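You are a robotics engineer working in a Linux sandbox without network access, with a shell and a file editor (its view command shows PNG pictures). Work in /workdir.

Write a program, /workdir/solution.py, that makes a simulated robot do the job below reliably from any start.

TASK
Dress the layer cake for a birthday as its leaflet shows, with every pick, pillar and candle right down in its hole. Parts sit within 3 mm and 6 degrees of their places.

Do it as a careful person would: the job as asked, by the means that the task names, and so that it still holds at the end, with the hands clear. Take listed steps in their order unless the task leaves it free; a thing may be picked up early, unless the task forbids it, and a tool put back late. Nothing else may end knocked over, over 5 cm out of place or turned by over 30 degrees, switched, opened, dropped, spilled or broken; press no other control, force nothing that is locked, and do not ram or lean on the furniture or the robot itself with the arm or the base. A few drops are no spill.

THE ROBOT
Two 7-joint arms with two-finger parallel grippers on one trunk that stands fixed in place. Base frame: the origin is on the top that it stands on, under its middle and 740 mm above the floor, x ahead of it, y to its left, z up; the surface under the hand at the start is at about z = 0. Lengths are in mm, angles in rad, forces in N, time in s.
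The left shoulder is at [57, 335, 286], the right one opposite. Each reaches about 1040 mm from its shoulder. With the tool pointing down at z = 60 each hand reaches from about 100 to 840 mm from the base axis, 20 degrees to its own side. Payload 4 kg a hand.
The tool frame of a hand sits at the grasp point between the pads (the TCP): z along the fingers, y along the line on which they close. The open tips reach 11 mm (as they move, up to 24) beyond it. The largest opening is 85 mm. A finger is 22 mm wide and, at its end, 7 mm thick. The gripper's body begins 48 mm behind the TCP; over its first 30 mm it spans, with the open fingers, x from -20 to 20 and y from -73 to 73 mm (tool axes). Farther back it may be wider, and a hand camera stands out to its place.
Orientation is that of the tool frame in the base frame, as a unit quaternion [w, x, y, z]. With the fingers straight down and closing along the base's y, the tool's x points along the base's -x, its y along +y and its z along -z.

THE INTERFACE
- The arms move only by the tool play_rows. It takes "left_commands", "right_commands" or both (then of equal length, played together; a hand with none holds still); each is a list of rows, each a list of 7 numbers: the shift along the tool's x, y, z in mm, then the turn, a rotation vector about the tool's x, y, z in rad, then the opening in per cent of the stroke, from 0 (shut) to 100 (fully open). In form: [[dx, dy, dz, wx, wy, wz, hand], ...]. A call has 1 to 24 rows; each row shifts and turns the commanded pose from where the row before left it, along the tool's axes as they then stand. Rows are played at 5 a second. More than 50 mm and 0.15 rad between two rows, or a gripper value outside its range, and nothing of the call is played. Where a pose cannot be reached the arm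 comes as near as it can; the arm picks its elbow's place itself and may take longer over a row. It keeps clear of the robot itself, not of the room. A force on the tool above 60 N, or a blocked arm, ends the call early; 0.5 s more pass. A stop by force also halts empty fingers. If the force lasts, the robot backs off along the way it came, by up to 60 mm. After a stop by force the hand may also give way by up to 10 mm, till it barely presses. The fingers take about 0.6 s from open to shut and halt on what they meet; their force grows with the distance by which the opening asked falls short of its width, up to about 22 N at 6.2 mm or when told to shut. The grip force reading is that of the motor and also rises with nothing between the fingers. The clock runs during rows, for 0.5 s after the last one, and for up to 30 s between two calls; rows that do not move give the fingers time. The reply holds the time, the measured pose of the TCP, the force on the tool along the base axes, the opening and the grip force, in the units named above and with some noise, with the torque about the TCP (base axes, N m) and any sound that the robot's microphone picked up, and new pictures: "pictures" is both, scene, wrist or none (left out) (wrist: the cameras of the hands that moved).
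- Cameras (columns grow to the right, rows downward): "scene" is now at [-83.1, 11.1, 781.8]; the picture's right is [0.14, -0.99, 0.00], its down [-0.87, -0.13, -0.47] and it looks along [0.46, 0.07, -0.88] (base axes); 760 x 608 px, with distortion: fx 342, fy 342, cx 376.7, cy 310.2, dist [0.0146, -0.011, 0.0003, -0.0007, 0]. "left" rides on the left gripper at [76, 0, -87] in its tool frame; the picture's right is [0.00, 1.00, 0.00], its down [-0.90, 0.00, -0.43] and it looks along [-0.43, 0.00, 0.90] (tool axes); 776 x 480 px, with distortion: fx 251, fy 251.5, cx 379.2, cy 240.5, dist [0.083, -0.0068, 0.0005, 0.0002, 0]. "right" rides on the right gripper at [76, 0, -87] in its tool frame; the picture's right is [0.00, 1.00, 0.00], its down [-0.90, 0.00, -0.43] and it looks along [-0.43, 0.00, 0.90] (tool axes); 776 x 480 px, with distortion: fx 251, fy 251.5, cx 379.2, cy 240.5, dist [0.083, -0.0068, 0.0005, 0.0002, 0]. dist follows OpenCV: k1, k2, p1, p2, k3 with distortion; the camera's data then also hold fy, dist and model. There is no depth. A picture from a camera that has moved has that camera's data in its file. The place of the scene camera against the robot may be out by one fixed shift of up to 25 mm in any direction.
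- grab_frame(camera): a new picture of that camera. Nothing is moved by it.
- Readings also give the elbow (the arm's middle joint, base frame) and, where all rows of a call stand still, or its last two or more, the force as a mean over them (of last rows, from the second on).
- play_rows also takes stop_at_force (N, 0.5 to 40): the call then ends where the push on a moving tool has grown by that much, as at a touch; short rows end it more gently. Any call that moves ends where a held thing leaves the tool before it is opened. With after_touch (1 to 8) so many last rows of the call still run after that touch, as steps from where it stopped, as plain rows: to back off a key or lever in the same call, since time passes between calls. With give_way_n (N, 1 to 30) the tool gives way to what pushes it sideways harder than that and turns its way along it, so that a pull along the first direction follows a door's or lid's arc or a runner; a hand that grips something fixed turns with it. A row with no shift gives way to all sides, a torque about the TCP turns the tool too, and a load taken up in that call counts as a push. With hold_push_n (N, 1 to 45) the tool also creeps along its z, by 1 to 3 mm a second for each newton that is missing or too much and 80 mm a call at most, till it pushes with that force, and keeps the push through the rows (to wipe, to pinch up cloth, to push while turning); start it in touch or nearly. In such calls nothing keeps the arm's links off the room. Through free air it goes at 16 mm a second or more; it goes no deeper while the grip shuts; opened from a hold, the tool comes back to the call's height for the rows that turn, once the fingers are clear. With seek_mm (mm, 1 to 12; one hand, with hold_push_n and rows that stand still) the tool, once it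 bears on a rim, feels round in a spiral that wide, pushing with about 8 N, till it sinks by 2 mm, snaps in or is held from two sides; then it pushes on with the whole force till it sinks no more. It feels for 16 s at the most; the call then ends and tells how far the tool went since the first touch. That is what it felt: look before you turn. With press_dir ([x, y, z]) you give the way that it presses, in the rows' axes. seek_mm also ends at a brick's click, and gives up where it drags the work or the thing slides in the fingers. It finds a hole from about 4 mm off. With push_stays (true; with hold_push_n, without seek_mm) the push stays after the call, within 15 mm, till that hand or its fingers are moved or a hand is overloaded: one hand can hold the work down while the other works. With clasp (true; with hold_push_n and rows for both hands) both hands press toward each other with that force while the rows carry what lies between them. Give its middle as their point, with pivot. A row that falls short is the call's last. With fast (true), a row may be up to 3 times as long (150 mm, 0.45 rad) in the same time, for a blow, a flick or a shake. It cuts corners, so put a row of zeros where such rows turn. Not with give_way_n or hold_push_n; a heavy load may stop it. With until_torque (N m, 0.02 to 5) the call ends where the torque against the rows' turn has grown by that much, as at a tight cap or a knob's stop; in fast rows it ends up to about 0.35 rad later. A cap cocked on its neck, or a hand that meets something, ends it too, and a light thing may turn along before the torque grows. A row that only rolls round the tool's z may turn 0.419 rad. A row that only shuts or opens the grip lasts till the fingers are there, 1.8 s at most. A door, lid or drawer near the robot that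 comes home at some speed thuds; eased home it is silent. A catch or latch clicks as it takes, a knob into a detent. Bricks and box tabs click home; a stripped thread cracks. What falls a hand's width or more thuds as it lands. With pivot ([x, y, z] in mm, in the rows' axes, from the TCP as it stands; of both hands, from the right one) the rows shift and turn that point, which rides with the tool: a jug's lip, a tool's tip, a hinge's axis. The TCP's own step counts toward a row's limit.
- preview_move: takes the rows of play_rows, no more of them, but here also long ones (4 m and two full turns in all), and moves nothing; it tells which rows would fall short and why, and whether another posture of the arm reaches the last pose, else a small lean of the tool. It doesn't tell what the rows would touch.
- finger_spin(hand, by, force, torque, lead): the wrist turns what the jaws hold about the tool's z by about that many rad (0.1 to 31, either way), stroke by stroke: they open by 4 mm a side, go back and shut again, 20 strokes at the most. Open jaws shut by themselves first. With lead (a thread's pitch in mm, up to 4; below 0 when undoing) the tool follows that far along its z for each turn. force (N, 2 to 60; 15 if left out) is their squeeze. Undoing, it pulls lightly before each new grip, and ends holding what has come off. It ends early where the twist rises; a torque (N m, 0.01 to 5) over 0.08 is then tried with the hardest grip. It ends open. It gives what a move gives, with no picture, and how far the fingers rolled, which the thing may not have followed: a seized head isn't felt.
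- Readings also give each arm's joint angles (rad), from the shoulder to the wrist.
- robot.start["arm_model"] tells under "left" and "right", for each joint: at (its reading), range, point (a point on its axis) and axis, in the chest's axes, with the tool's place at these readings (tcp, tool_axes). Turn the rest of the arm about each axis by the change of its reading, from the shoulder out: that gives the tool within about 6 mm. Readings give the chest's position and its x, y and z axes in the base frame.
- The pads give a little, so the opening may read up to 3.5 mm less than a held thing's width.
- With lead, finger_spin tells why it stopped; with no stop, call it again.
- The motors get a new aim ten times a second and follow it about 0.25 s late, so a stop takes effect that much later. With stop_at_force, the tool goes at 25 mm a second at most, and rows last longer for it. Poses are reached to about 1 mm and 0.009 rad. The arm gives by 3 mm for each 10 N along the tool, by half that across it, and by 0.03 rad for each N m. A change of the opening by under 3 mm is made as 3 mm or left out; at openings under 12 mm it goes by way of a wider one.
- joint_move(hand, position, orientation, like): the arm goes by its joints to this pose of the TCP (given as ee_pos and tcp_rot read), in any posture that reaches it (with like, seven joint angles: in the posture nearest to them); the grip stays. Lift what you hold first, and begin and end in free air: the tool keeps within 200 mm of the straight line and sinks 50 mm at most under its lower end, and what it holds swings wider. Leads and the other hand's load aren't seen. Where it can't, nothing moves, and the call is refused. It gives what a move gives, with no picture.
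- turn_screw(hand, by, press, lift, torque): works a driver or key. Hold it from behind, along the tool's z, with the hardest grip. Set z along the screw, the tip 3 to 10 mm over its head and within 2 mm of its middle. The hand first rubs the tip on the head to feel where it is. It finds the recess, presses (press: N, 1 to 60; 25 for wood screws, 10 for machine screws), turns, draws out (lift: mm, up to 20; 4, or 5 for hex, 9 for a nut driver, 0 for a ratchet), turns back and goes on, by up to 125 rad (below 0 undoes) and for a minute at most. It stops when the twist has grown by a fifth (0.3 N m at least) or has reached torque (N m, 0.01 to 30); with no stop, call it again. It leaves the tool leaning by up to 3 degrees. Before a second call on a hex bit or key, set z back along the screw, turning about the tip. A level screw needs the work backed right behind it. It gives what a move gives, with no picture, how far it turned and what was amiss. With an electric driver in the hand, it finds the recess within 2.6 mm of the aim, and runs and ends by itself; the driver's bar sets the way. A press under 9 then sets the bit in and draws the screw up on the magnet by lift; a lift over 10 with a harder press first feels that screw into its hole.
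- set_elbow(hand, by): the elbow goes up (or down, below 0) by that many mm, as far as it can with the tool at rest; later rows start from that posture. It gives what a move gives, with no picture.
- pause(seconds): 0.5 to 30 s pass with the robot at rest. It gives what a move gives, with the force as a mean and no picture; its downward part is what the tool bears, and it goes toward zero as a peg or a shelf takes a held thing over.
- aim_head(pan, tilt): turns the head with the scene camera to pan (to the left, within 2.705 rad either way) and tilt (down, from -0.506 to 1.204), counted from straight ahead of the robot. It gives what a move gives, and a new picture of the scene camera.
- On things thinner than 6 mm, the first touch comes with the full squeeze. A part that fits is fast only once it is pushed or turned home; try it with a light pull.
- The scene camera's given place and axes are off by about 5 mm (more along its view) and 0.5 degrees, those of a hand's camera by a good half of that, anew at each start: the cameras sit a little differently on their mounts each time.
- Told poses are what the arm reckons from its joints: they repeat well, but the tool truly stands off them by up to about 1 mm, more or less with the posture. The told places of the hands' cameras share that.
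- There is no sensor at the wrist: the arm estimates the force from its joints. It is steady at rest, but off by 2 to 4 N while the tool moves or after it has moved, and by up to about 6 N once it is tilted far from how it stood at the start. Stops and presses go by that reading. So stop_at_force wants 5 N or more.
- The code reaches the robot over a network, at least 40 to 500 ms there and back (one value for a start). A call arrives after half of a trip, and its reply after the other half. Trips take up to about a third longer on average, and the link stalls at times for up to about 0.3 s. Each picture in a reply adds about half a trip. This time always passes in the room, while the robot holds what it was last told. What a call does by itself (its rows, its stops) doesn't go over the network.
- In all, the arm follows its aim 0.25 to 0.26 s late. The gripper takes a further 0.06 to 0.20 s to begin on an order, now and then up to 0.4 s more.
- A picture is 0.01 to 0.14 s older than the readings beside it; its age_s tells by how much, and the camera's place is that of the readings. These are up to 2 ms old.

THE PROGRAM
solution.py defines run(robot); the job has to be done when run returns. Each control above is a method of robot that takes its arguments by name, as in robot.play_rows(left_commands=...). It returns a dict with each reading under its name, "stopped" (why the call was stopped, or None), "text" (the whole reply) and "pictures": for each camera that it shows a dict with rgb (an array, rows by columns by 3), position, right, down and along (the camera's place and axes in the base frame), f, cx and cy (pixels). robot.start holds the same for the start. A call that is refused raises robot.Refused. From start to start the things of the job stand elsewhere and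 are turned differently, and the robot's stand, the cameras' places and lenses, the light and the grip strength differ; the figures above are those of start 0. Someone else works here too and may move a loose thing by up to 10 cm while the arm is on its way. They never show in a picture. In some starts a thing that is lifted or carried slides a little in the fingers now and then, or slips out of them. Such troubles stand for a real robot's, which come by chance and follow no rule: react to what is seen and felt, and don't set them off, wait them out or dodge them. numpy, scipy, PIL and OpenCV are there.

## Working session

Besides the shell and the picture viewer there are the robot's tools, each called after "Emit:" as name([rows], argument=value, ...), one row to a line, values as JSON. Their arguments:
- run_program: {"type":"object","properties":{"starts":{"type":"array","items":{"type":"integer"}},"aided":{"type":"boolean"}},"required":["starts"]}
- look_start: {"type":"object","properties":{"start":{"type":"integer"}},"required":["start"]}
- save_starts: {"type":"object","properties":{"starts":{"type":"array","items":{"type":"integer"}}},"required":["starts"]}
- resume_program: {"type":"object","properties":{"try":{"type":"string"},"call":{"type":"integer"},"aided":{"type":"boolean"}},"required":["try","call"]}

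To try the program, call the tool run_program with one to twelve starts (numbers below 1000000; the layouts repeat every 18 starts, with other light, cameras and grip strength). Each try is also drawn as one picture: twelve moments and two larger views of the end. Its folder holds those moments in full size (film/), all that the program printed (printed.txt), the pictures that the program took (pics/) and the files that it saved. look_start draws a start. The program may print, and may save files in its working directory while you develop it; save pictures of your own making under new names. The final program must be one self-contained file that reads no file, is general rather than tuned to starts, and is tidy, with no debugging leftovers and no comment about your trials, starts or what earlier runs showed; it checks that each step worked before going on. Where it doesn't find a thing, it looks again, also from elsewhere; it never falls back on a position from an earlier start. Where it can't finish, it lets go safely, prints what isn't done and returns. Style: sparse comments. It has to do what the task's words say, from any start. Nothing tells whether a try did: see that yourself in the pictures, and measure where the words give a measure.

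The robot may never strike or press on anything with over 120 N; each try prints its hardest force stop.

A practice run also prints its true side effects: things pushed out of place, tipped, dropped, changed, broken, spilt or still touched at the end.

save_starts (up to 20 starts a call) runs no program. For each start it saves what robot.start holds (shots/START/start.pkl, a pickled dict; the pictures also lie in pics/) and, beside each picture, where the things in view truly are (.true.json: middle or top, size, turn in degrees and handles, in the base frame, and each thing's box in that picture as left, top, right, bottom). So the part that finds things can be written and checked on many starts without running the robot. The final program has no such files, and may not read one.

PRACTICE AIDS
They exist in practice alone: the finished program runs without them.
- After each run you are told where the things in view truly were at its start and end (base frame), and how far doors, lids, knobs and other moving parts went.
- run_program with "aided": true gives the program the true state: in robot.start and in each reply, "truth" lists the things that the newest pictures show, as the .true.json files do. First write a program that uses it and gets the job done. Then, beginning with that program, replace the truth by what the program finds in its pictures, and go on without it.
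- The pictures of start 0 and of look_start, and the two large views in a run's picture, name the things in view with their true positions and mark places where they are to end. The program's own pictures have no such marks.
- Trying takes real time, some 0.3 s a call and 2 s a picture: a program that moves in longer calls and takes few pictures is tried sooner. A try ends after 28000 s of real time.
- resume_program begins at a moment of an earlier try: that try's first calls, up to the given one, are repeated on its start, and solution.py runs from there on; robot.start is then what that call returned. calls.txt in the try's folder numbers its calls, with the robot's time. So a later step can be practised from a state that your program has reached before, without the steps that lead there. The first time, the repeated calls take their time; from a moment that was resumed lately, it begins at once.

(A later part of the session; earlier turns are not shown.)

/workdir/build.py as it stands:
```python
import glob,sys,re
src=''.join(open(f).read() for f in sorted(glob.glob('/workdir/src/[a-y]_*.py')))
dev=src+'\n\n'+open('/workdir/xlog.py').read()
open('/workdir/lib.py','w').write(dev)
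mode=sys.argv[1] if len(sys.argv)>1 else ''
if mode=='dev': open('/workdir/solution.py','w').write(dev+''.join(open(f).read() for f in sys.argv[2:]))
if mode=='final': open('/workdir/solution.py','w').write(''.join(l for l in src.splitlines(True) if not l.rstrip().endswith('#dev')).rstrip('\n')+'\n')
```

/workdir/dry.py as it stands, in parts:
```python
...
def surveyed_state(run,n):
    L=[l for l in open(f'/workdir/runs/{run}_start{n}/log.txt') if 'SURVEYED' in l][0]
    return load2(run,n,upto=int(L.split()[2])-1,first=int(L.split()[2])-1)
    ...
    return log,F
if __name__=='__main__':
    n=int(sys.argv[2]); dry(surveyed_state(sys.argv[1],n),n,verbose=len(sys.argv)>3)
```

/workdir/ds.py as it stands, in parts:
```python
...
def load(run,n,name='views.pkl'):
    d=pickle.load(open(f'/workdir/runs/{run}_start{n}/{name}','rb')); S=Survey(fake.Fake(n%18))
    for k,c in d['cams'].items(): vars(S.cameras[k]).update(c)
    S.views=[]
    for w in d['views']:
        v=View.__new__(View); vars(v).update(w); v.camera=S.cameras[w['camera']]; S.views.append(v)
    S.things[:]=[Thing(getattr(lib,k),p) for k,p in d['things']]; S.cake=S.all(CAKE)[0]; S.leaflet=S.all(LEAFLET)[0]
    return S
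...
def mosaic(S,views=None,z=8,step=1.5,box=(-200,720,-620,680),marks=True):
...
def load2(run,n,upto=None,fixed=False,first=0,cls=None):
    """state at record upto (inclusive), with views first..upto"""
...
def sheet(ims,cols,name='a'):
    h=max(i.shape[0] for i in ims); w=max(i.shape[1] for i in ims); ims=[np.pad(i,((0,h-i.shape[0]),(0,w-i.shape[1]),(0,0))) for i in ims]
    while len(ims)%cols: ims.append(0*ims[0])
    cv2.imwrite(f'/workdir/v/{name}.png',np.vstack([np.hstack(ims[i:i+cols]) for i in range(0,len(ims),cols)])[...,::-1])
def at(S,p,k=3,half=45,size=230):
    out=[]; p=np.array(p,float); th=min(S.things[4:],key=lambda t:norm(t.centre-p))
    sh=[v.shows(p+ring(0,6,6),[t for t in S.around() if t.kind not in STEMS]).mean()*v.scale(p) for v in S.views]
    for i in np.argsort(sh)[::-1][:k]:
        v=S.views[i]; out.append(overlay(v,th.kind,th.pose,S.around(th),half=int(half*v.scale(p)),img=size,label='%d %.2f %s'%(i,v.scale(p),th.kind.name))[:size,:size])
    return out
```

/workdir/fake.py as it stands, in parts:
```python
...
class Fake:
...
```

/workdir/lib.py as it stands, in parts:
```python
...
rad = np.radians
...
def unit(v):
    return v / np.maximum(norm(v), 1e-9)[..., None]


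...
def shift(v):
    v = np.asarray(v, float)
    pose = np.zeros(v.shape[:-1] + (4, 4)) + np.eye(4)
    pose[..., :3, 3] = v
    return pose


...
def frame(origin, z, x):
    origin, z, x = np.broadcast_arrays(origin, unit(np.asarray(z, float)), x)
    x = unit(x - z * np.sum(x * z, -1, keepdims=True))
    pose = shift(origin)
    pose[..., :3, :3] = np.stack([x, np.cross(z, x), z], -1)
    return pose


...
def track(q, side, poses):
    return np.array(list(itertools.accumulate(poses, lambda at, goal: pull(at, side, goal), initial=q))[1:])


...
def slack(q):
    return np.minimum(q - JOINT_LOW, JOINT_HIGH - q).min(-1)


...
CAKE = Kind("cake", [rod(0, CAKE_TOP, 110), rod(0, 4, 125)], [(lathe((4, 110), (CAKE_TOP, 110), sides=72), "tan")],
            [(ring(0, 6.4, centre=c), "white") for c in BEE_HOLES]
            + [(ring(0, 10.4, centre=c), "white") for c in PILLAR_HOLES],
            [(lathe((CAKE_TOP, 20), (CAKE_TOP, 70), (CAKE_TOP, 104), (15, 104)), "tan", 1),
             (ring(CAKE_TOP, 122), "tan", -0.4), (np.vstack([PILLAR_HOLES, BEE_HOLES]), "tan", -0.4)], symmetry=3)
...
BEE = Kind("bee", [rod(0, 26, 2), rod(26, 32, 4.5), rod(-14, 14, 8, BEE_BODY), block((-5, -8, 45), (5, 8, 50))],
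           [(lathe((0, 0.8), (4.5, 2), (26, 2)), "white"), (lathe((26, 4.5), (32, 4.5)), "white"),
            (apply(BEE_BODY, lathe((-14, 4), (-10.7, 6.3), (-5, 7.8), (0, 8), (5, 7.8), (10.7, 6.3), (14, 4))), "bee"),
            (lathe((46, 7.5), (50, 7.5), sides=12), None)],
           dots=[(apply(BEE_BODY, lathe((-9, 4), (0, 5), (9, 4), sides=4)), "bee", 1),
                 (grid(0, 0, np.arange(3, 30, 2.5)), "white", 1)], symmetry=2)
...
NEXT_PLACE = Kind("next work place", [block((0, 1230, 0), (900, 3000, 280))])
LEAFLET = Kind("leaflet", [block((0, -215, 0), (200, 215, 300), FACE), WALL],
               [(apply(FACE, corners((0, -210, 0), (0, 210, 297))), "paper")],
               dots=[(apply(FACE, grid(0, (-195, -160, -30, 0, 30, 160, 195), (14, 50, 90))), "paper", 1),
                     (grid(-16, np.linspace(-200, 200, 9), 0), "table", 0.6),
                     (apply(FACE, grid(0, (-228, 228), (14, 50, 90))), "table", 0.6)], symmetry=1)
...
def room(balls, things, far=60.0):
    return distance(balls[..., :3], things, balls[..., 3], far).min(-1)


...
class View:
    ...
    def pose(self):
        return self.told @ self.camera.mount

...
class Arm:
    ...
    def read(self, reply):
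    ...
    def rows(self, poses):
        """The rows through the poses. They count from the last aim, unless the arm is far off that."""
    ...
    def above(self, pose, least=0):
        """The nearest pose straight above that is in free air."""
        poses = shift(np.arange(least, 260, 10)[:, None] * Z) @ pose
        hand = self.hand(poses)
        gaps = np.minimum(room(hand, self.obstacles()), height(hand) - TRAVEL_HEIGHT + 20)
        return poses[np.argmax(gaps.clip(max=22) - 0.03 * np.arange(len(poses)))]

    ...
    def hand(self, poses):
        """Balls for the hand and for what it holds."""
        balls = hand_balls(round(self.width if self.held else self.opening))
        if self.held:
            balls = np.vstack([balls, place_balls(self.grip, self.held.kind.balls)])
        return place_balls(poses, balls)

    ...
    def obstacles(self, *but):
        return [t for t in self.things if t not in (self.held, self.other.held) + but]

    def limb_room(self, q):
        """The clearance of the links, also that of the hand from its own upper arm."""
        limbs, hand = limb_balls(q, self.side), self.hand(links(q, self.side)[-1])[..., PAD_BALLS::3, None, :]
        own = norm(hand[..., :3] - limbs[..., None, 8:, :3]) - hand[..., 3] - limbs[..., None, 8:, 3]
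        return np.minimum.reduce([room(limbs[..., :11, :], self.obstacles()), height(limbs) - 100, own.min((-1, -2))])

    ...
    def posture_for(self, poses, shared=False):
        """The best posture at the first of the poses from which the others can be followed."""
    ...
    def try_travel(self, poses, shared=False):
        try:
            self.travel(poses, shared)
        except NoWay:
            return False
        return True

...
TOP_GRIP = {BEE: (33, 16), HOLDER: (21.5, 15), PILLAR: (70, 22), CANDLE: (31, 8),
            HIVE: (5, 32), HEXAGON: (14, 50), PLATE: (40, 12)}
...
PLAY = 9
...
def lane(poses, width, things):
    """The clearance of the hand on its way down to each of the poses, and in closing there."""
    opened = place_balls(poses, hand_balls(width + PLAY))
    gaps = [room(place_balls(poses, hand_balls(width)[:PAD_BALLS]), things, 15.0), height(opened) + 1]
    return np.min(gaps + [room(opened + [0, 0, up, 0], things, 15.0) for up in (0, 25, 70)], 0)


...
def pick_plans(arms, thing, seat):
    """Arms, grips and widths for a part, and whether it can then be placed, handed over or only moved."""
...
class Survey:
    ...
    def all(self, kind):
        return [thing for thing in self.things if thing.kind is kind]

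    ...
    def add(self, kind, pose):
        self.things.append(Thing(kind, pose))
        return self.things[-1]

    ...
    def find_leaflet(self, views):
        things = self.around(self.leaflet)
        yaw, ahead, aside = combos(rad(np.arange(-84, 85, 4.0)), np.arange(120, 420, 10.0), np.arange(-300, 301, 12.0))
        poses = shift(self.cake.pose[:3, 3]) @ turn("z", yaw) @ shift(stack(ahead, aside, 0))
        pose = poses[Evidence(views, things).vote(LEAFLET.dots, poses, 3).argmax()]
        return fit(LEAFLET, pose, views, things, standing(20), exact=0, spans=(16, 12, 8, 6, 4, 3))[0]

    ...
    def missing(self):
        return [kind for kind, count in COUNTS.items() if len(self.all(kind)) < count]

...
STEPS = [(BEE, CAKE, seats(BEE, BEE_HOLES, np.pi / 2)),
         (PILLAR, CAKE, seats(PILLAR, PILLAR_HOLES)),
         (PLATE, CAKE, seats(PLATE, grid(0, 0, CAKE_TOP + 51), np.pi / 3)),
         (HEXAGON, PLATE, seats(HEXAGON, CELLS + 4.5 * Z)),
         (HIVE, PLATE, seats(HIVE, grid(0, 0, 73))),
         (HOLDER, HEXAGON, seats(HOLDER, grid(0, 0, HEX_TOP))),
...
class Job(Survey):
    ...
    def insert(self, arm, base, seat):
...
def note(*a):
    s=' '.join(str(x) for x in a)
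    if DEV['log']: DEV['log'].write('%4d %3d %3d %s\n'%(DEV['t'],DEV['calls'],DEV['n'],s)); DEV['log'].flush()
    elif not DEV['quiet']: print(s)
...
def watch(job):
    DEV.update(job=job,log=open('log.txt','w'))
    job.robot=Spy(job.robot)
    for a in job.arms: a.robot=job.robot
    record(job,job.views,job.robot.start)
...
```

```bash
cd /workdir && cat > t/d4.py <<'E'
import sys; sys.path.insert(0,'/workdir')
from dry import *
import pickle
def state(run,n):
    try: return surveyed_state(run,n)
    except Exception as e: return load(run,n)
if __name__=='__main__':
  for run,n in [('011',n) for n in (54,56,57,58,59,60,61,62,63)]+[('012',n) for n in range(72,78)]+[('013',87)]:
    try:
        S=state(run,n); print(run,n,n%18,len(S.things),[k.name for k in S.missing()], len(S.all(NEXT_PLACE)))
    except Exception as e: print(run,n,'ERR',repr(e))
E
python t/d4.py
```

```text
011 54 ERR KeyError('views')
011 56 ERR KeyError('views')
011 57 3 22 ['bee', 'candle'] 0
011 58 ERR KeyError('views')
011 59 5 25 ['bee'] 0
011 60 ERR KeyError('views')
011 61 7 25 ['bee'] 0
011 62 8 22 ['plate', 'bee', 'pillar', 'holder'] 0
011 63 9 25 ['bee'] 0
012 72 0 25 ['bee'] 1
012 73 1 26 ['bee'] 1
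012 74 2 26 ['bee'] 1
012 75 3 26 ['holder'] 1
012 76 4 26 ['bee'] 1
012 77 5 23 ['hexagon cake', 'bee', 'pillar', 'holder'] 1
013 87 15 25 ['bee'] 1
```

```bash
cd /workdir && grep -E "==|plan|!!" runs/013_start90/log.txt | cut -c1-170 | head -40
cat > t/d5.py <<'E'
import sys; sys.path.insert(0,'/workdir')
from dry import *
def job(S,n):
    F=fake.Fake(n%18); J=Job(F); J.things[:]=S.things; J.cake,J.leaflet=S.cake,S.leaflet; J.cake.placed=True; return J
def feas(J,th):
    seat=J.cake.pose@STEPS[0][2][0] if th.kind is BEE else J.cake.pose@shift(140*Z)
    for i,(arm,goal,width,use) in enumerate(pick_plans(J.arms,th,seat)):
        arm.opening=width+PLAY
        if arm.posture_for(np.array([arm.above(goal,75),goal])) is not None: return '%s %s #%d z%s gap %.1f'%(arm.name,use,i,goal[:3,2],lane(goal,width,arm.obstacles(th)))
    return 'NONE'
if __name__=='__main__':
  for run,n in [('012',n) for n in range(72,78)]+[('013',87),('013',90)]:
    S=load2(run,n,first=10000) if run=='012' else surveyed_state(run,n); J=job(S,n); print('--',run,n,n%18)
    for th in J.things:
        if th.kind in TOP_GRIP:
            r=feas(J,th)
            if 'NONE' in r or 'move' in r or '#0' not in r: print('  ',th.kind.name,th.centre,th.pose[:3,2],r)
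E
time python t/d5.py
```

```text
 123  59  34 == pillar at [386.4 271.   11.5] yaw 159 tilt 91 TRUE [ 0.6 -1.  -0.5] yaw 38.0 tilt 91
 133  62  35   plan left hand over w 12 gap 5.9 [-0.2  0.2 -1. ] [-15.   0.  23.] [ 1.  -0.  -0.3]
 230 145  49 == pillar at [281.5 478.7  12.2] yaw -162 tilt 89 TRUE [ 0.5 -0.7 -1.2] yaw -116.0 tilt 91
 242 149  50   plan left hand over w 12 gap 7.2 [-0.2  0.1 -1. ] [-17.4   0.   16.3] [1.  0.  0.3]
 347 230  64 == pillar at [306.5 313.9  50.1] yaw 0 tilt 0 TRUE [ 0.5  0.1 -0.1] yaw -94.0 tilt 0
 366 237  66   plan right place w 22 gap 15.0 [ 0. -0. -1.] [ 0.  -0.  94.3] [-0.  0. -1.]
 442 309  76 == plate at [560.4 385.4  35.9] yaw 31 tilt 0 TRUE [-0.4 -0.4  1.1] yaw -119.0 tilt 0
 450 312  77   plan left place w 12 gap 15.0 [-0. -0. -1.] [-0.  -0.  64.5] [-0.  0. -1.]
 502 353  87 == hexagon cake at [144.6 -92.7  17.8] yaw 36 tilt 0 TRUE [ 1.4 -0.3  0.2] yaw -114.0 tilt 0
 507 356  88   plan left place w 50 gap 15.0 [ 0.  0. -1.] [ 0.   0.  35.2] [-0. -0. -1.]
 562 400 104 == hexagon cake at [ 162.8 -218.8   17.9] yaw 60 tilt 0 TRUE [ 1.2 -1.2  0.1] yaw 29.0 tilt 0
 580 406 105   plan left place w 50 gap 15.0 [-0.  0. -1.] [-0.  -0.  35.2] [-0. -0. -1.]
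 644 450 121 == hexagon cake at [ 261.4 -117.5   17.4] yaw 44 tilt 0 TRUE [ 0.6 -1.5  0.6] yaw -102.0 tilt 0
 654 452 121   plan left place w 50 gap 15.0 [-0.  0. -1.] [ 0.  -0.  35.2] [-0. -0. -1.]
 718 500 140 == hive at [498.7  80.6  17.6] yaw -1 tilt 0
 733 505 141   plan right place w 32 gap 7.1 [ 0. -0. -1.] [-0.   0.  28.6] [-0. -0. -1.]
 740 509 143 !!  the hive is not where it was
 746 515 146 == hive at [474.5 169.   17.6] yaw 5 tilt 0
 756 519 147   plan left place w 32 gap 7.2 [ 0.  0. -1.] [ 0.   0.  28.6] [-0.  0. -1.]
 806 562 156 !!  the hive is not in its place
 965 627 189 !!  no hive is to be seen
 972 632 192 == hive at [ 287.7 -338.    14.9] yaw -57 tilt 105
 987 635 193   plan right hand over w 32 gap 6.3 [-0.4  0.4 -0.9] [11.6  0.   6.5] [-0.7 -0.   0.7]
1030 657 200 !!  the plate is not where it was
1042 665 201 == hive at [ 280.8 -138.    34.2] yaw -15 tilt 0
1060 672 203   plan left place w 32 gap 15.0 [ 0. -0. -1.] [-0.   0.  28.6] [-0. -0. -1.]
1076 683 206 !!  the plate is not where it was
1091 693 207 == hive at [ 258.8 -169.9   28. ] yaw 15 tilt 3
1111 700 209   plan left hand over w 32 gap 11.2 [-0.  -0.1 -1. ] [-12.7  -0.   18.1] [ 1. -0.  0.]
1115 702 210 !!  the hive lies otherwise than it seemed
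1116 704 211 == hive at [ 263.6 -167.2   16.1] yaw 38 tilt 74
1118 705 211   plan left hand over w 32 gap 12.4 [ 0.  0. -1.] [-14.1  -0.   22.8] [ 1.   0.  -0.3]
-- 012 72 0
   holder [401.58 245.94  12.86] [-0.29  0.93 -0.21] NONE
   bee [174.61 412.33   7.06] [ 1.   -0.04  0.03] NONE
   holder [ 202.12 -346.38    8.05] [0.9  0.44 0.  ] left hand over #12 z[-0.23 -0.11 -0.97] gap 3.9
-- 012 73 1
   hexagon cake [ 342.02 -330.8    17.62] [-0. -0.  1.] left place #5 z[ 0.24 -0.09 -0.97] gap 14.7
   holder [ 409.33 -271.37    7.92] [ 0.96  0.29 -0.01] left move #0 z[-0.01 -0.   -1.  ] gap 5.4
   bee [ 98.2  -51.51   8.12] [0.81 0.59 0.  ] NONE
   bee [ 98.57 247.5    8.11] [ 0.16 -0.99  0.02] NONE
-- 012 74 2
   hexagon cake [ 288.72 -350.74   17.73] [0. 0. 1.] left place #6 z[ 0.13 -0.22 -0.97] gap 14.9
   bee [416.04 375.51  14.01] [-0.06  1.   -0.04] NONE
   bee [353.24 355.59   7.44] [-1.    0.03  0.02] NONE
-- 012 75 3
   bee [306.78 333.36  11.77] [ 0.97  0.18 -0.16] NONE
   bee [274.42 339.2   12.21] [-0.98 -0.09 -0.16] NONE
-- 012 76 4
   pillar [359.35 314.98  49.88] [-0. -0.  1.] left place #6 z[ 0.  0. -1.] gap 15.0
   hive [ 110.35 -257.59   17.69] [-0. -0.  1.] left place #6 z[ 0.   -0.5  -0.87] gap 4.6
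   bee [199.16 455.56   7.22] [-0.53 -0.84  0.11] NONE
   bee [200.78 348.01   7.51] [ 0.98 -0.21 -0.04] right hand over #25 z[-0.29  0.06 -0.95] gap 3.8
-- 012 77 5
   holder [335.91 190.31   7.47] [ 0.12 -0.95  0.3 ] right move #0 z[ 0.09  0.23 -0.97] gap 2.6
   bee [360.84 202.36   6.11] [0.07 0.99 0.16] NONE
   holder [339.55 232.94   8.44] [-0.05 -0.96  0.29] NONE
   bee [ 35.12 216.3    6.08] [ 0.87 -0.45  0.18] NONE
   hexagon cake [ 159.01 -328.93   17.9 ] [0. 0. 1.] left place #2 z[-0.44 -0.23 -0.87] gap 14.0
-- 013 87 15
   holder [396.33 -49.05   8.91] [ 0.38  0.93 -0.  ] NONE
   bee [185.9  509.39   8.04] [0.92 0.39 0.01] NONE
   bee [462.26 138.63   5.37] [0.15 0.99 0.03] NONE
-- 013 90 0
   bee [173.28 410.63   5.86] [ 1.   -0.07 -0.  ] NONE
   holder [ 202.02 -346.02    9.01] [0.9  0.45 0.  ] left hand over #13 z[-0.23 -0.11 -0.97] gap 4.8
real	0m22.809s
user	0m28.607s
sys	0m1.464s
```

```bash
cd /workdir && cat > t/d6.py <<'E'
import sys; sys.path.insert(0,'/workdir')
from ds import *
ims=[]
for run,n,pts in [('012',72,[(401,246,10),(174,412,7)]),('012',73,[(98,-51,8),(98,247,8),(409,-271,8)]),('012',74,[(416,375,14),(353,355,8)]),('012',75,[(306,333,11)]),('012',76,[(199,455,7)]),('012',77,[(350,205,7),(35,216,6)]),('013',87,[(396,-49,9),(186,509,8),(462,138,5)])]:
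    S=load2(run,n,upto=40 if run=='013' else None)
    for p in pts:
        o=at(S,p,k=2,half=60,size=250)
        for i in o: cv2.putText(i,'%d %s'%(n,p),(2,240),0,.45,(0,0,0),1)
        ims+=o
sheet(ims,6)
E
python t/d6.py
```

```text
(no output)
```

View /workdir/v/a.png

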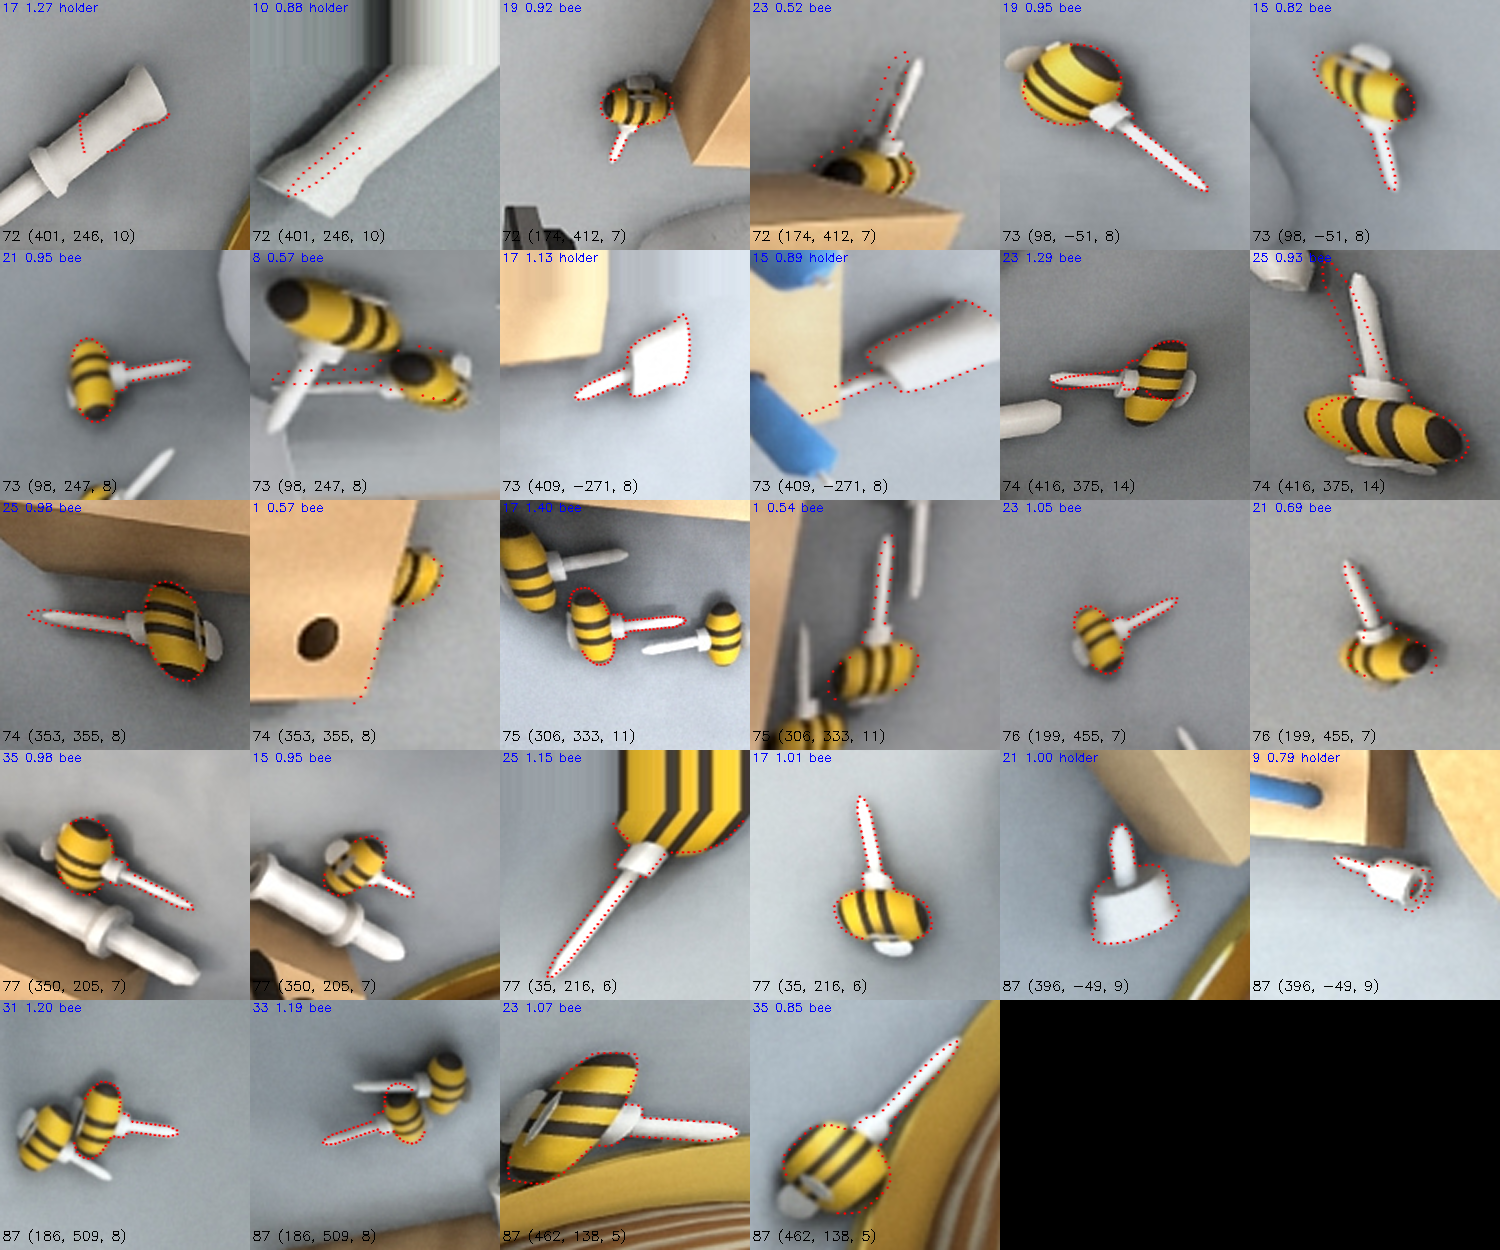

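```bash
cd /workdir && cat > t/d7.py <<'E'
import sys; sys.path.insert(0,'/workdir')
from ds import *
ims=[]
for run,n in [('012',77),('012',73)]:
    S=load2(run,n); ims.append(mosaic(S,step=1.0,box=(-60,480,-100,620),marks=False))
    for t in S.things[4:]:
        if t.kind is BEE: print(n,t.centre,t.pose[:3,2])
sheet(ims,2)
E
python t/d7.py
```

```text
77 [360.84 202.36   6.11] [0.07 0.99 0.16]
77 [ 35.12 216.3    6.08] [ 0.87 -0.45  0.18]
77 [247.16 463.42  13.84] [ 0.85 -0.52 -0.06]
77 [131.6  -26.55  10.76] [ 0.82  0.53 -0.23]
77 [438.8  111.41  10.77] [-0.78 -0.5   0.37]
73 [ 98.2  -51.51   8.12] [0.81 0.59 0.  ]
73 [166.63 179.06  10.93] [ 0.16 -0.98  0.1 ]
73 [ 98.57 247.5    8.11] [ 0.16 -0.99  0.02]
73 [216.49 276.65  10.21] [0.27 0.91 0.33]
73 [149.18 247.55  22.28] [ 0.41 -0.58 -0.7 ]
73 [322.39 554.84   7.4 ] [ 0.41 -0.91 -0.05]
```

View /workdir/v/a.png

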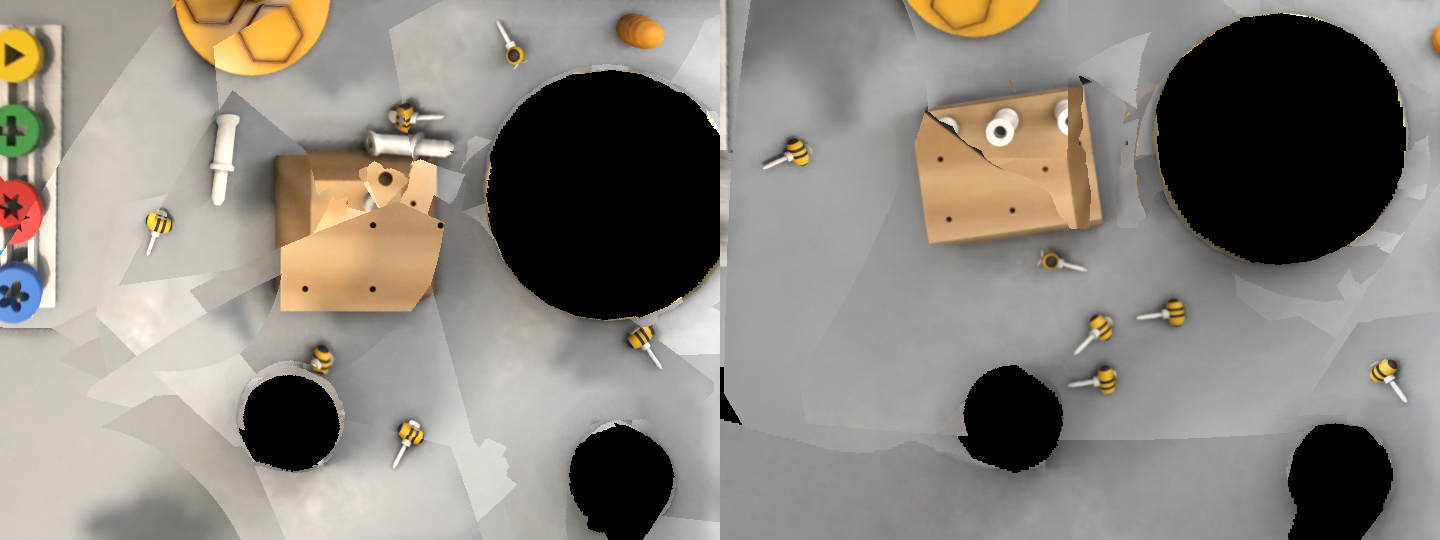

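```bash
cd /workdir && grep -il "short" runs/*/printed.txt runs/*/log.txt | head; grep -ih -m6 "fall short\|falls short\|itself" runs/*/printed.txt runs/*/log.txt | cut -c1-420 | head -14; cat x2.py; sed -n 1,30p x5.py
```

```text
runs/003_start0/printed.txt
{'stopped': None, 'text': 'left hand would fall short: row 1 (row 1: joint 4 at its end (1 is at the shoulder); short by 276.0 mm and 0.0 rad; no clear posture reaches the last pose from here)', 'left hand would fall short': 'row 1 (row 1: joint 4 at its end (1 is at the shoulder); short by 276.0 mm and 0.0 rad; no clear posture reaches the last pose from here)', 'truth': [{'name': 'layer cake', 'centre': [335.0, 60.
_surveyed=surveyed
def surveyed(job):
    _surveyed(job); job.overview()
    for t in job.things:
        if t.kind in COUNTS: note('HAVE',t.kind.name,truth(t))
    raise Trouble('survey only')
def run(robot):
    job=Job(robot); watch(job); tr=robot.start['truth']
    c=[t for t in tr if t['name']=='layer cake'][0]['centre']
    ask={335:45,321:43,287:41}.get(int(c[0]),38); note('ask',ask,c)
    job.cake=job.add(CAKE,shift([c[0],c[1],0]))
    hexes=[job.add(HEXAGON,upright(t['centre'][0],t['centre'][1],0,rad(t['yaw']+90))) for t in tr if t['name']=='hexagon cake']
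    for th in hexes[:2]:
        for arm,goal,w,use in pick_plans(job.arms,th,th.pose):
            arm.opening=59
            if arm.try_travel(np.array([arm.above(goal,75),goal])): break
        arm.move(shift(25*Z)@goal,10); arm.move(goal,2.5)
        arm.opening=ask; r=arm.call('play_rows',**{arm.name+'_commands':[arm.stay()]*2}); r=arm.call('pause',seconds=2)
        note('closed',arm.width,r[arm.name+'_grip_force']); arm.hold(th)
        arm.play(line(arm.pose,shift(150*Z)@goal,10)); r=arm.call('pause',seconds=25); job.snap(arm); note('up',arm.width,r[arm.name+'_grip_force'],truth(th))
        arm.play(line(arm.pose,shift(6*Z)@goal,10)); out=[]
        for l in np.arange(5,-7,-1.): arm.play((shift(l*Z)@goal)[None]); out.append(arm.force[2])
        note('press',np.round(out,1)); job.release(arm); arm.rise()
    def err(a,g): return (a.pose[:3,3]-g[:3,3]).round(1).tolist()
    for arm in job.arms:
        for p,y in(((c[0]-60,c[1]+40,260),0.3),((c[0]+50,c[1]-50,150),-1.2)):
            g=frame(np.array(p,float),-Z,-heading(y)); arm.opening=20
            if not arm.try_travel(np.array([shift(60*Z)@g,g])): continue
            arm.move(g,10); out=[err(arm,g)]
            for k in range(1,7): h=shift(-.8*k*Z)@g; arm.play(h[None]); out.append(err(arm,h))
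            note(arm.name,'plain',out); arm.call('pause',seconds=2); note('  later',err(arm,h),np.degrees(untwist(inv(h)@arm.pose)[3:]))
            arm.move(shift(20*Z)@g,10); arm.move(g,10); out=[err(arm,g)]; bias=np.zeros(3); h=g
            for k in range(1,9):
                bias-=0.7*(arm.pose[:3,3]-h[:3,3]); h=shift(-.8*k*Z)@g; aim=shift(bias)@h
                rows=np.c_[untwist(inv(arm.aim)@aim)[None],[100*20/85]].tolist(); arm.aim=aim; arm.call('play_rows',**{arm.name+'_commands':rows}); out.append(err(arm,h))
            note(arm.name,'corr ',out,bias)
```

```bash
cd /workdir && cat > x6.py <<'E'
def run(robot):
    job=Job(robot); watch(job); tr=robot.start['truth']
    c=[t for t in tr if t['name']=='layer cake'][0]['centre']
    job.cake=job.add(CAKE,shift([c[0],c[1],0]))
    L,R=job.arms
    def test(arm,p,z,x,d,label):
        g=frame(np.array(p,float),z,np.array(x,float)); arm.opening=13
        if not arm.try_travel(g[None]): note(label,'no way'); return
        poses=shift(np.arange(1,25)[:,None]*5*unit(np.array(d,float)))@g
        aim=arm.aim; rows=arm.rows(poses); arm.aim=aim
        r=robot.preview_move(**{arm.name+'_commands':rows})
        q=track(arm.q,arm.side,poses)
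        note(label,r['text'][:900]); note('   hand gap',room(arm.hand(poses),job.things[:1],200.).round().astype(int).tolist()); note('   limb',arm.limb_room(q).round().astype(int).tolist(),'slack',slack(q).round(2)[::4].tolist())
    s,k=np.sin(rad(55)),np.cos(rad(55))
    test(R,(110,200,140),(0,s,-k),Z,(0,1,0),'right tilt to left pedestal')
    test(R,(190,220,140),(-.15,.3,-1),(1,-1,0),(-1,1,0),'right steep to left pedestal')
    test(L,(220,330,140),(-s,0,-k),Z,(-1,0,0),'left tilt to own pedestal')
    test(L,(190,40,140),(0,0,-1),X,(-1,-.2,0),'left vertical to trunk')
    test(L,(130,130,140),(-.3,-.3,-1),(1,1,0),(-1,-1,0),'left to trunk 2')
    test(L,(130,-200,140),(0,-s,-k),Z,(-.3,-1,0),'left tilt to right pedestal')
E
python build.py dev x6.py
```

```text
(no output)
```

Emit:
run_program(starts=[12], aided=true)

```text
start 12: the program crashed; ended at 16 s after 6 calls; force stops 0; side effects: party leaflet is still touched; picture: runs/016_start12/film.png
truly, at the start (base frame, mm): layer cake middle [279.0, 88.0, 39.0], turned -135.0 degrees; cake pillar middle [514.0, 292.0, 50.0], turned -135.0 degrees; cake pillar middle [475.0, 253.0, 50.0], turned -135.0 degrees; cake pillar middle [382.0, 197.0, 11.0], turned -107.0 degrees; honeycomb plate middle [643.0, 168.0, 37.0], turned -174.0 degrees; hexagon cake middle [83.0, 145.0, 18.0], turned -116.0 degrees; candle holder middle [-113.0, -78.0, 8.0], turned -129.0 degrees; birthday candle middle [242.0, -154.0, 36.0], turned -165.0 degrees; hexagon cake middle [95.0, -54.0, 18.0], turned -159.0 degrees; candle holder middle [411.0, -18.0, 8.0], turned 17.0 degrees; birthday candle middle [194.0, -167.0, 36.0], turned -165.0 degrees; hexagon cake middle [-110.0, 57.0, 18.0], turned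 113.0 degrees; candle holder middle [204.0, -199.0, 8.0], turned -115.0 degrees; birthday candle middle [146.0, -180.0, 36.0], turned -165.0 degrees; sugar bee middle [483.0, 39.0, 8.0], turned 75.0 degrees; sugar bee middle [289.0, 401.0, 6.0], turned -169.0 degrees
truly, at the end (base frame, mm): layer cake middle [279.0, 88.0, 39.0], turned -135.0 degrees; cake pillar middle [514.0, 292.0, 50.0], turned -135.0 degrees; cake pillar middle [475.0, 253.0, 50.0], turned -135.0 degrees; cake pillar middle [382.0, 197.0, 11.0], turned -107.0 degrees; honeycomb plate middle [643.0, 168.0, 37.0], turned -174.0 degrees; hexagon cake middle [83.0, 145.0, 18.0], turned -116.0 degrees; candle holder middle [-113.0, -78.0, 8.0], turned -129.0 degrees; birthday candle middle [242.0, -154.0, 36.0], turned -165.0 degrees; hexagon cake middle [95.0, -54.0, 18.0], turned -159.0 degrees; candle holder middle [411.0, -18.0, 8.0], turned 17.0 degrees; birthday candle middle [194.0, -167.0, 36.0], turned -165.0 degrees; hexagon cake middle [-110.0, 57.0, 18.0], turned 113.0 degrees; candle holder middle [204.0, -199.0, 8.0], turned -115.0 degrees; birthday candle middle [146.0, -180.0, 36.0], turned -165.0 degrees; sugar bee middle [483.0, 39.0, 8.0], turned 75.0 degrees; sugar bee middle [289.0, 401.0, 6.0], turned -169.0 degrees
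Traceback (most recent call last):
  File "solution.py", line 2019, in run
    test(L,(220,330,140),(-s,0,-k),Z,(-1,0,0),'left tilt to own pedestal')
    ~~~~^^^^^^^^^^^^^^^^^^^^^^^^^^^^^^^^^^^^^^^^^^^^^^^^^^^^^^^^^^^^^^^^^^
  File "solution.py", line 2010, in test
    if not arm.try_travel(g[None]): note(label,'no way'); return
           ~~~~~~~~~~~~~~^^^^^^^^^
  File "solution.py", line 1096, in try_travel
    self.travel(poses, shared)
    ~~~~~~~~~~~^^^^^^^^^^^^^^^
  File "solution.py", line 1077, in travel
    self.other.make_way(self.bulk(np.vstack([path, ahead]))[:, PAD_BALLS:].reshape(-1, 4))
    ~~~~~~~~~~~~~~~~~~~^^^^^^^^^^^^^^^^^^^^^^^^^^^^^^^^^^^^^^^^^^^^^^^^^^^^^^^^^^^^^^^^^^^
  File "solution.py", line 1123, in make_way
    any(self.try_travel(poses[i:i + 1], True) for i in np.argsort(cost)[:40] if cost[i] < 50)
    ~~~^^^^^^^^^^^^^^^^^^^^^^^^^^^^^^^^^^^^^^^^^^^^^^^^^^^^^^^^^^^^^^^^^^^^^^^^^^^^^^^^^^^^^^
  File "solution.py", line 1123, in <genexpr>
    any(self.try_travel(poses[i:i + 1], True) for i in np.argsort(cost)[:40] if cost[i] < 50)
        ~~~~~~~~~~~~~~~^^^^^^^^^^^^^^^^^^^^^^
  File "solution.py", line 1096, in try_travel
    self.travel(poses, shared)
    ~~~~~~~~~~~^^^^^^^^^^^^^^^
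  File "solution.py", line 1092, in travel
    self.follow(tools)
    ~~~~~~~~~~~^^^^^^^
  File "solution.py", line 925, in follow
    raise Trouble(f"the {self.name} arm did not get there: {stopped}")
<run_path>.Trouble: the right arm did not get there: stopped in row 15 (right hand): the arm was blocked (hand on something outside); the commanded pose is now the measured one
```

```bash
cd /workdir && cat runs/016_start12/log.txt | cut -c1-1000
```

```text
   0   0   3 right tilt to left pedestal no way
  11   4   3 right steep to left pedestal right hand would fall short: row 18, 19, 20, 21, 22, 23, 24 (row 18: the arm would meet the other arm; short by 5.0 mm and 0.0 rad; no clear posture reaches the last pose from here)
  11   4   3    hand gap [59, 54, 49, 44, 39, 34, 29, 24, 19, 14, 9, 4, -1, -6, -11, -16, -21, -24, -26, -31, -36, -39, -39, -39]
  11   4   3    limb [60, 60, 60, 60, 60, 60, 60, 60, 60, 60, 60, 60, 58, 57, 55, 53, 51, 50, 48, 46, 45, 44, 42, 41] slack [0.92, 0.96, 0.99, 1.03, 1.07, 1.12]
  15   5   3 STOP play_rows stopped in row 15 (right hand): the arm was blocked (hand on something outside); the commanded pose is now the measured one
```

```bash
cd /workdir && python - <<'E'
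s=open('x6.py').read()
s=s.replace("    L,R=job.arms\n","    L,R=job.arms; job.leaflet=job.add(LEAFLET,job.find_leaflet(job.views[:1]))\n")
s=s.replace("(110,200,140),(0,s,-k)","(150,210,140),(-.3*s,s,-k)").replace("(0,1,0),'right tilt","(-.75,1,0),'right tilt")
s=s.replace("    test(R,(190,220,140),(-.15,.3,-1),(1,-1,0),(-1,1,0),'right steep to left pedestal')\n","")
s=s.replace("(220,330,140)","(200,330,140)")
open('x6.py','w').write(s)
E
python build.py dev x6.py
```

```text
(no output)
```

Emit:
run_program(starts=[0])

```text
start 0: the program crashed; ended at 0 s after 0 calls; force stops 0; side effects: none; picture: runs/017_start0/film.png
truly, at the start (base frame, mm): layer cake middle [335.0, 60.0, 39.0], turned -90.0 degrees; cake pillar middle [281.0, 478.0, 11.0], turned -116.0 degrees; cake pillar middle [307.0, 314.0, 50.0], turned -94.0 degrees; cake pillar middle [387.0, 270.0, 11.0], turned 38.0 degrees; honeycomb plate middle [560.0, 385.0, 37.0], turned -119.0 degrees; hexagon cake middle [262.0, -119.0, 18.0], turned -102.0 degrees; candle holder middle [244.0, -297.0, 8.0], turned 180.0 degrees; birthday candle middle [436.0, -116.0, 36.0], turned -100.0 degrees; hexagon cake middle [146.0, -93.0, 18.0], turned -114.0 degrees; candle holder middle [409.0, -283.0, 8.0], turned -93.0 degrees; birthday candle middle [427.0, -166.0, 36.0], turned -100.0 degrees; hexagon cake middle [164.0, -220.0, 18.0], turned 29.0 degrees; candle holder middle [202.0, -346.0, 8.0], turned 116.0 degrees; birthday candle middle [418.0, -215.0, 36.0], turned -100.0 degrees; sugar bee middle [175.0, 102.0, 8.0], turned -122.0 degrees; sugar bee middle [248.0, 524.0, 8.0], turned -68.0 degrees
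truly, at the end (base frame, mm): layer cake middle [335.0, 60.0, 39.0], turned -90.0 degrees; cake pillar middle [281.0, 478.0, 11.0], turned -116.0 degrees; cake pillar middle [307.0, 314.0, 50.0], turned -94.0 degrees; cake pillar middle [387.0, 270.0, 11.0], turned 38.0 degrees; honeycomb plate middle [560.0, 385.0, 37.0], turned -119.0 degrees; hexagon cake middle [262.0, -119.0, 18.0], turned -102.0 degrees; candle holder middle [244.0, -297.0, 8.0], turned 180.0 degrees; birthday candle middle [436.0, -116.0, 36.0], turned -100.0 degrees; hexagon cake middle [146.0, -93.0, 18.0], turned -114.0 degrees; candle holder middle [409.0, -283.0, 8.0], turned -93.0 degrees; birthday candle middle [427.0, -166.0, 36.0], turned -100.0 degrees; hexagon cake middle [164.0, -220.0, 18.0], turned 29.0 degrees; candle holder middle [202.0, -346.0, 8.0], turned 116.0 degrees; birthday candle middle [418.0, -215.0, 36.0], turned -100.0 degrees; sugar bee middle [175.0, 102.0, 8.0], turned -122.0 degrees; sugar bee middle [248.0, 524.0, 8.0], turned -68.0 degrees
Traceback (most recent call last):
  File "solution.py", line 2004, in run
    job=Job(robot); watch(job); tr=robot.start['truth']
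                                   ~~~~~~~~~~~^^^^^^^^^
KeyError: 'truth'
```

```bash
cd /workdir && cat runs/017_start0/log.txt | cut -c1-1000
```

```text
(no output)
```

Emit:
run_program(starts=[0], aided=true)

```text
start 0: the program ran to its end; ended at 20 s after 8 calls; force stops 0; side effects: none; picture: runs/018_start0/film.png
truly, at the start (base frame, mm): layer cake middle [335.0, 60.0, 39.0], turned -90.0 degrees; cake pillar middle [281.0, 478.0, 11.0], turned -116.0 degrees; cake pillar middle [307.0, 314.0, 50.0], turned -94.0 degrees; cake pillar middle [387.0, 270.0, 11.0], turned 38.0 degrees; honeycomb plate middle [560.0, 385.0, 37.0], turned -119.0 degrees; hexagon cake middle [262.0, -119.0, 18.0], turned -102.0 degrees; candle holder middle [244.0, -297.0, 8.0], turned 180.0 degrees; birthday candle middle [436.0, -116.0, 36.0], turned -100.0 degrees; hexagon cake middle [146.0, -93.0, 18.0], turned -114.0 degrees; candle holder middle [409.0, -283.0, 8.0], turned -93.0 degrees; birthday candle middle [427.0, -166.0, 36.0], turned -100.0 degrees; hexagon cake middle [164.0, -220.0, 18.0], turned 29.0 degrees; candle holder middle [202.0, -346.0, 8.0], turned 116.0 degrees; birthday candle middle [418.0, -215.0, 36.0], turned -100.0 degrees; sugar bee middle [175.0, 102.0, 8.0], turned -122.0 degrees; sugar bee middle [248.0, 524.0, 8.0], turned -68.0 degrees
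truly, at the end (base frame, mm): layer cake middle [335.0, 60.0, 39.0], turned -90.0 degrees; cake pillar middle [281.0, 478.0, 11.0], turned -116.0 degrees; cake pillar middle [307.0, 314.0, 50.0], turned -94.0 degrees; cake pillar middle [387.0, 270.0, 11.0], turned 38.0 degrees; honeycomb plate middle [560.0, 385.0, 37.0], turned -119.0 degrees; hexagon cake middle [262.0, -119.0, 18.0], turned -102.0 degrees; candle holder middle [244.0, -297.0, 8.0], turned 180.0 degrees; birthday candle middle [436.0, -116.0, 36.0], turned -100.0 degrees; hexagon cake middle [146.0, -93.0, 18.0], turned -114.0 degrees; candle holder middle [409.0, -283.0, 8.0], turned -93.0 degrees; birthday candle middle [427.0, -166.0, 36.0], turned -100.0 degrees; hexagon cake middle [164.0, -220.0, 18.0], turned 29.0 degrees; candle holder middle [202.0, -346.0, 8.0], turned 116.0 degrees; birthday candle middle [418.0, -215.0, 36.0], turned -100.0 degrees; sugar bee middle [175.0, 102.0, 8.0], turned -122.0 degrees; sugar bee middle [248.0, 524.0, 8.0], turned -68.0 degrees
```

```bash
cd /workdir && cat runs/018_start0/log.txt | cut -c1-1000
```

```text
   6   1   3 right tilt to left pedestal right hand would fall short: row 14, 15, 16, 17, 18, 19, 20, 21, 22, 23, 24 (row 14: the arm would meet the robot's body; short by 3.0 mm and 0.0 rad; no clear posture reaches the last pose from here)
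   6   1   3    hand gap [66, 61, 56, 51, 46, 41, 36, 31, 26, 21, 16, 11, 6, 1, -4, -9, -14, -19, -24, -29, -34, -39, -43, -47]
   6   1   3    limb [60, 60, 60, 60, 60, 60, 60, 60, 60, 60, 60, 60, 60, 60, 60, 60, 60, 60, 60, 60, 60, 60, 60, 60] slack [0.33, 0.35, 0.38, 0.42, 0.46, 0.5]
   8   2   3 left tilt to own pedestal left hand would fall short: row 12, 13, 14, 15, 16, 17, 18, 19, 20, 21, 22, 23, 24 (row 12: the arm would meet the robot's body; short by 5.0 mm and 0.0 rad; no clear posture reaches the last pose from here)
   8   2   3    hand gap [59, 54, 49, 44, 39, 34, 29, 24, 19, 14, 9, 5, 0, -5, -10, -15, -20, -25, -30, -34, -38, -42, -43, -43]
   8   2   3    limb [60, 60, 60, 60, 57, 53, 50, 46, 42, 38, 34, 31, 27, 24, 20, 17, 14, 11, 8, 5, 3, -1, -6, -10] slack [0.5, 0.43, 0.37, 0.3, 0.24, 0.17]
  19   5   3 left vertical to trunk every row is in reach
  19   5   3    hand gap [95, 90, 86, 81, 77, 72, 67, 62, 57, 52, 47, 42, 37, 33, 28, 23, 18, 13, 8, 3, -2, -7, -7, -7]
  19   5   3    limb [60, 60, 60, 60, 60, 60, 60, 60, 60, 60, 60, 60, 60, 60, 60, 60, 60, 60, 60, 60, 60, 60, 60, 60] slack [0.37, 0.36, 0.36, 0.36, 0.36, 0.36]
  19   5   3 left to trunk 2 no way
  19   5   3 left tilt to right pedestal no way
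```

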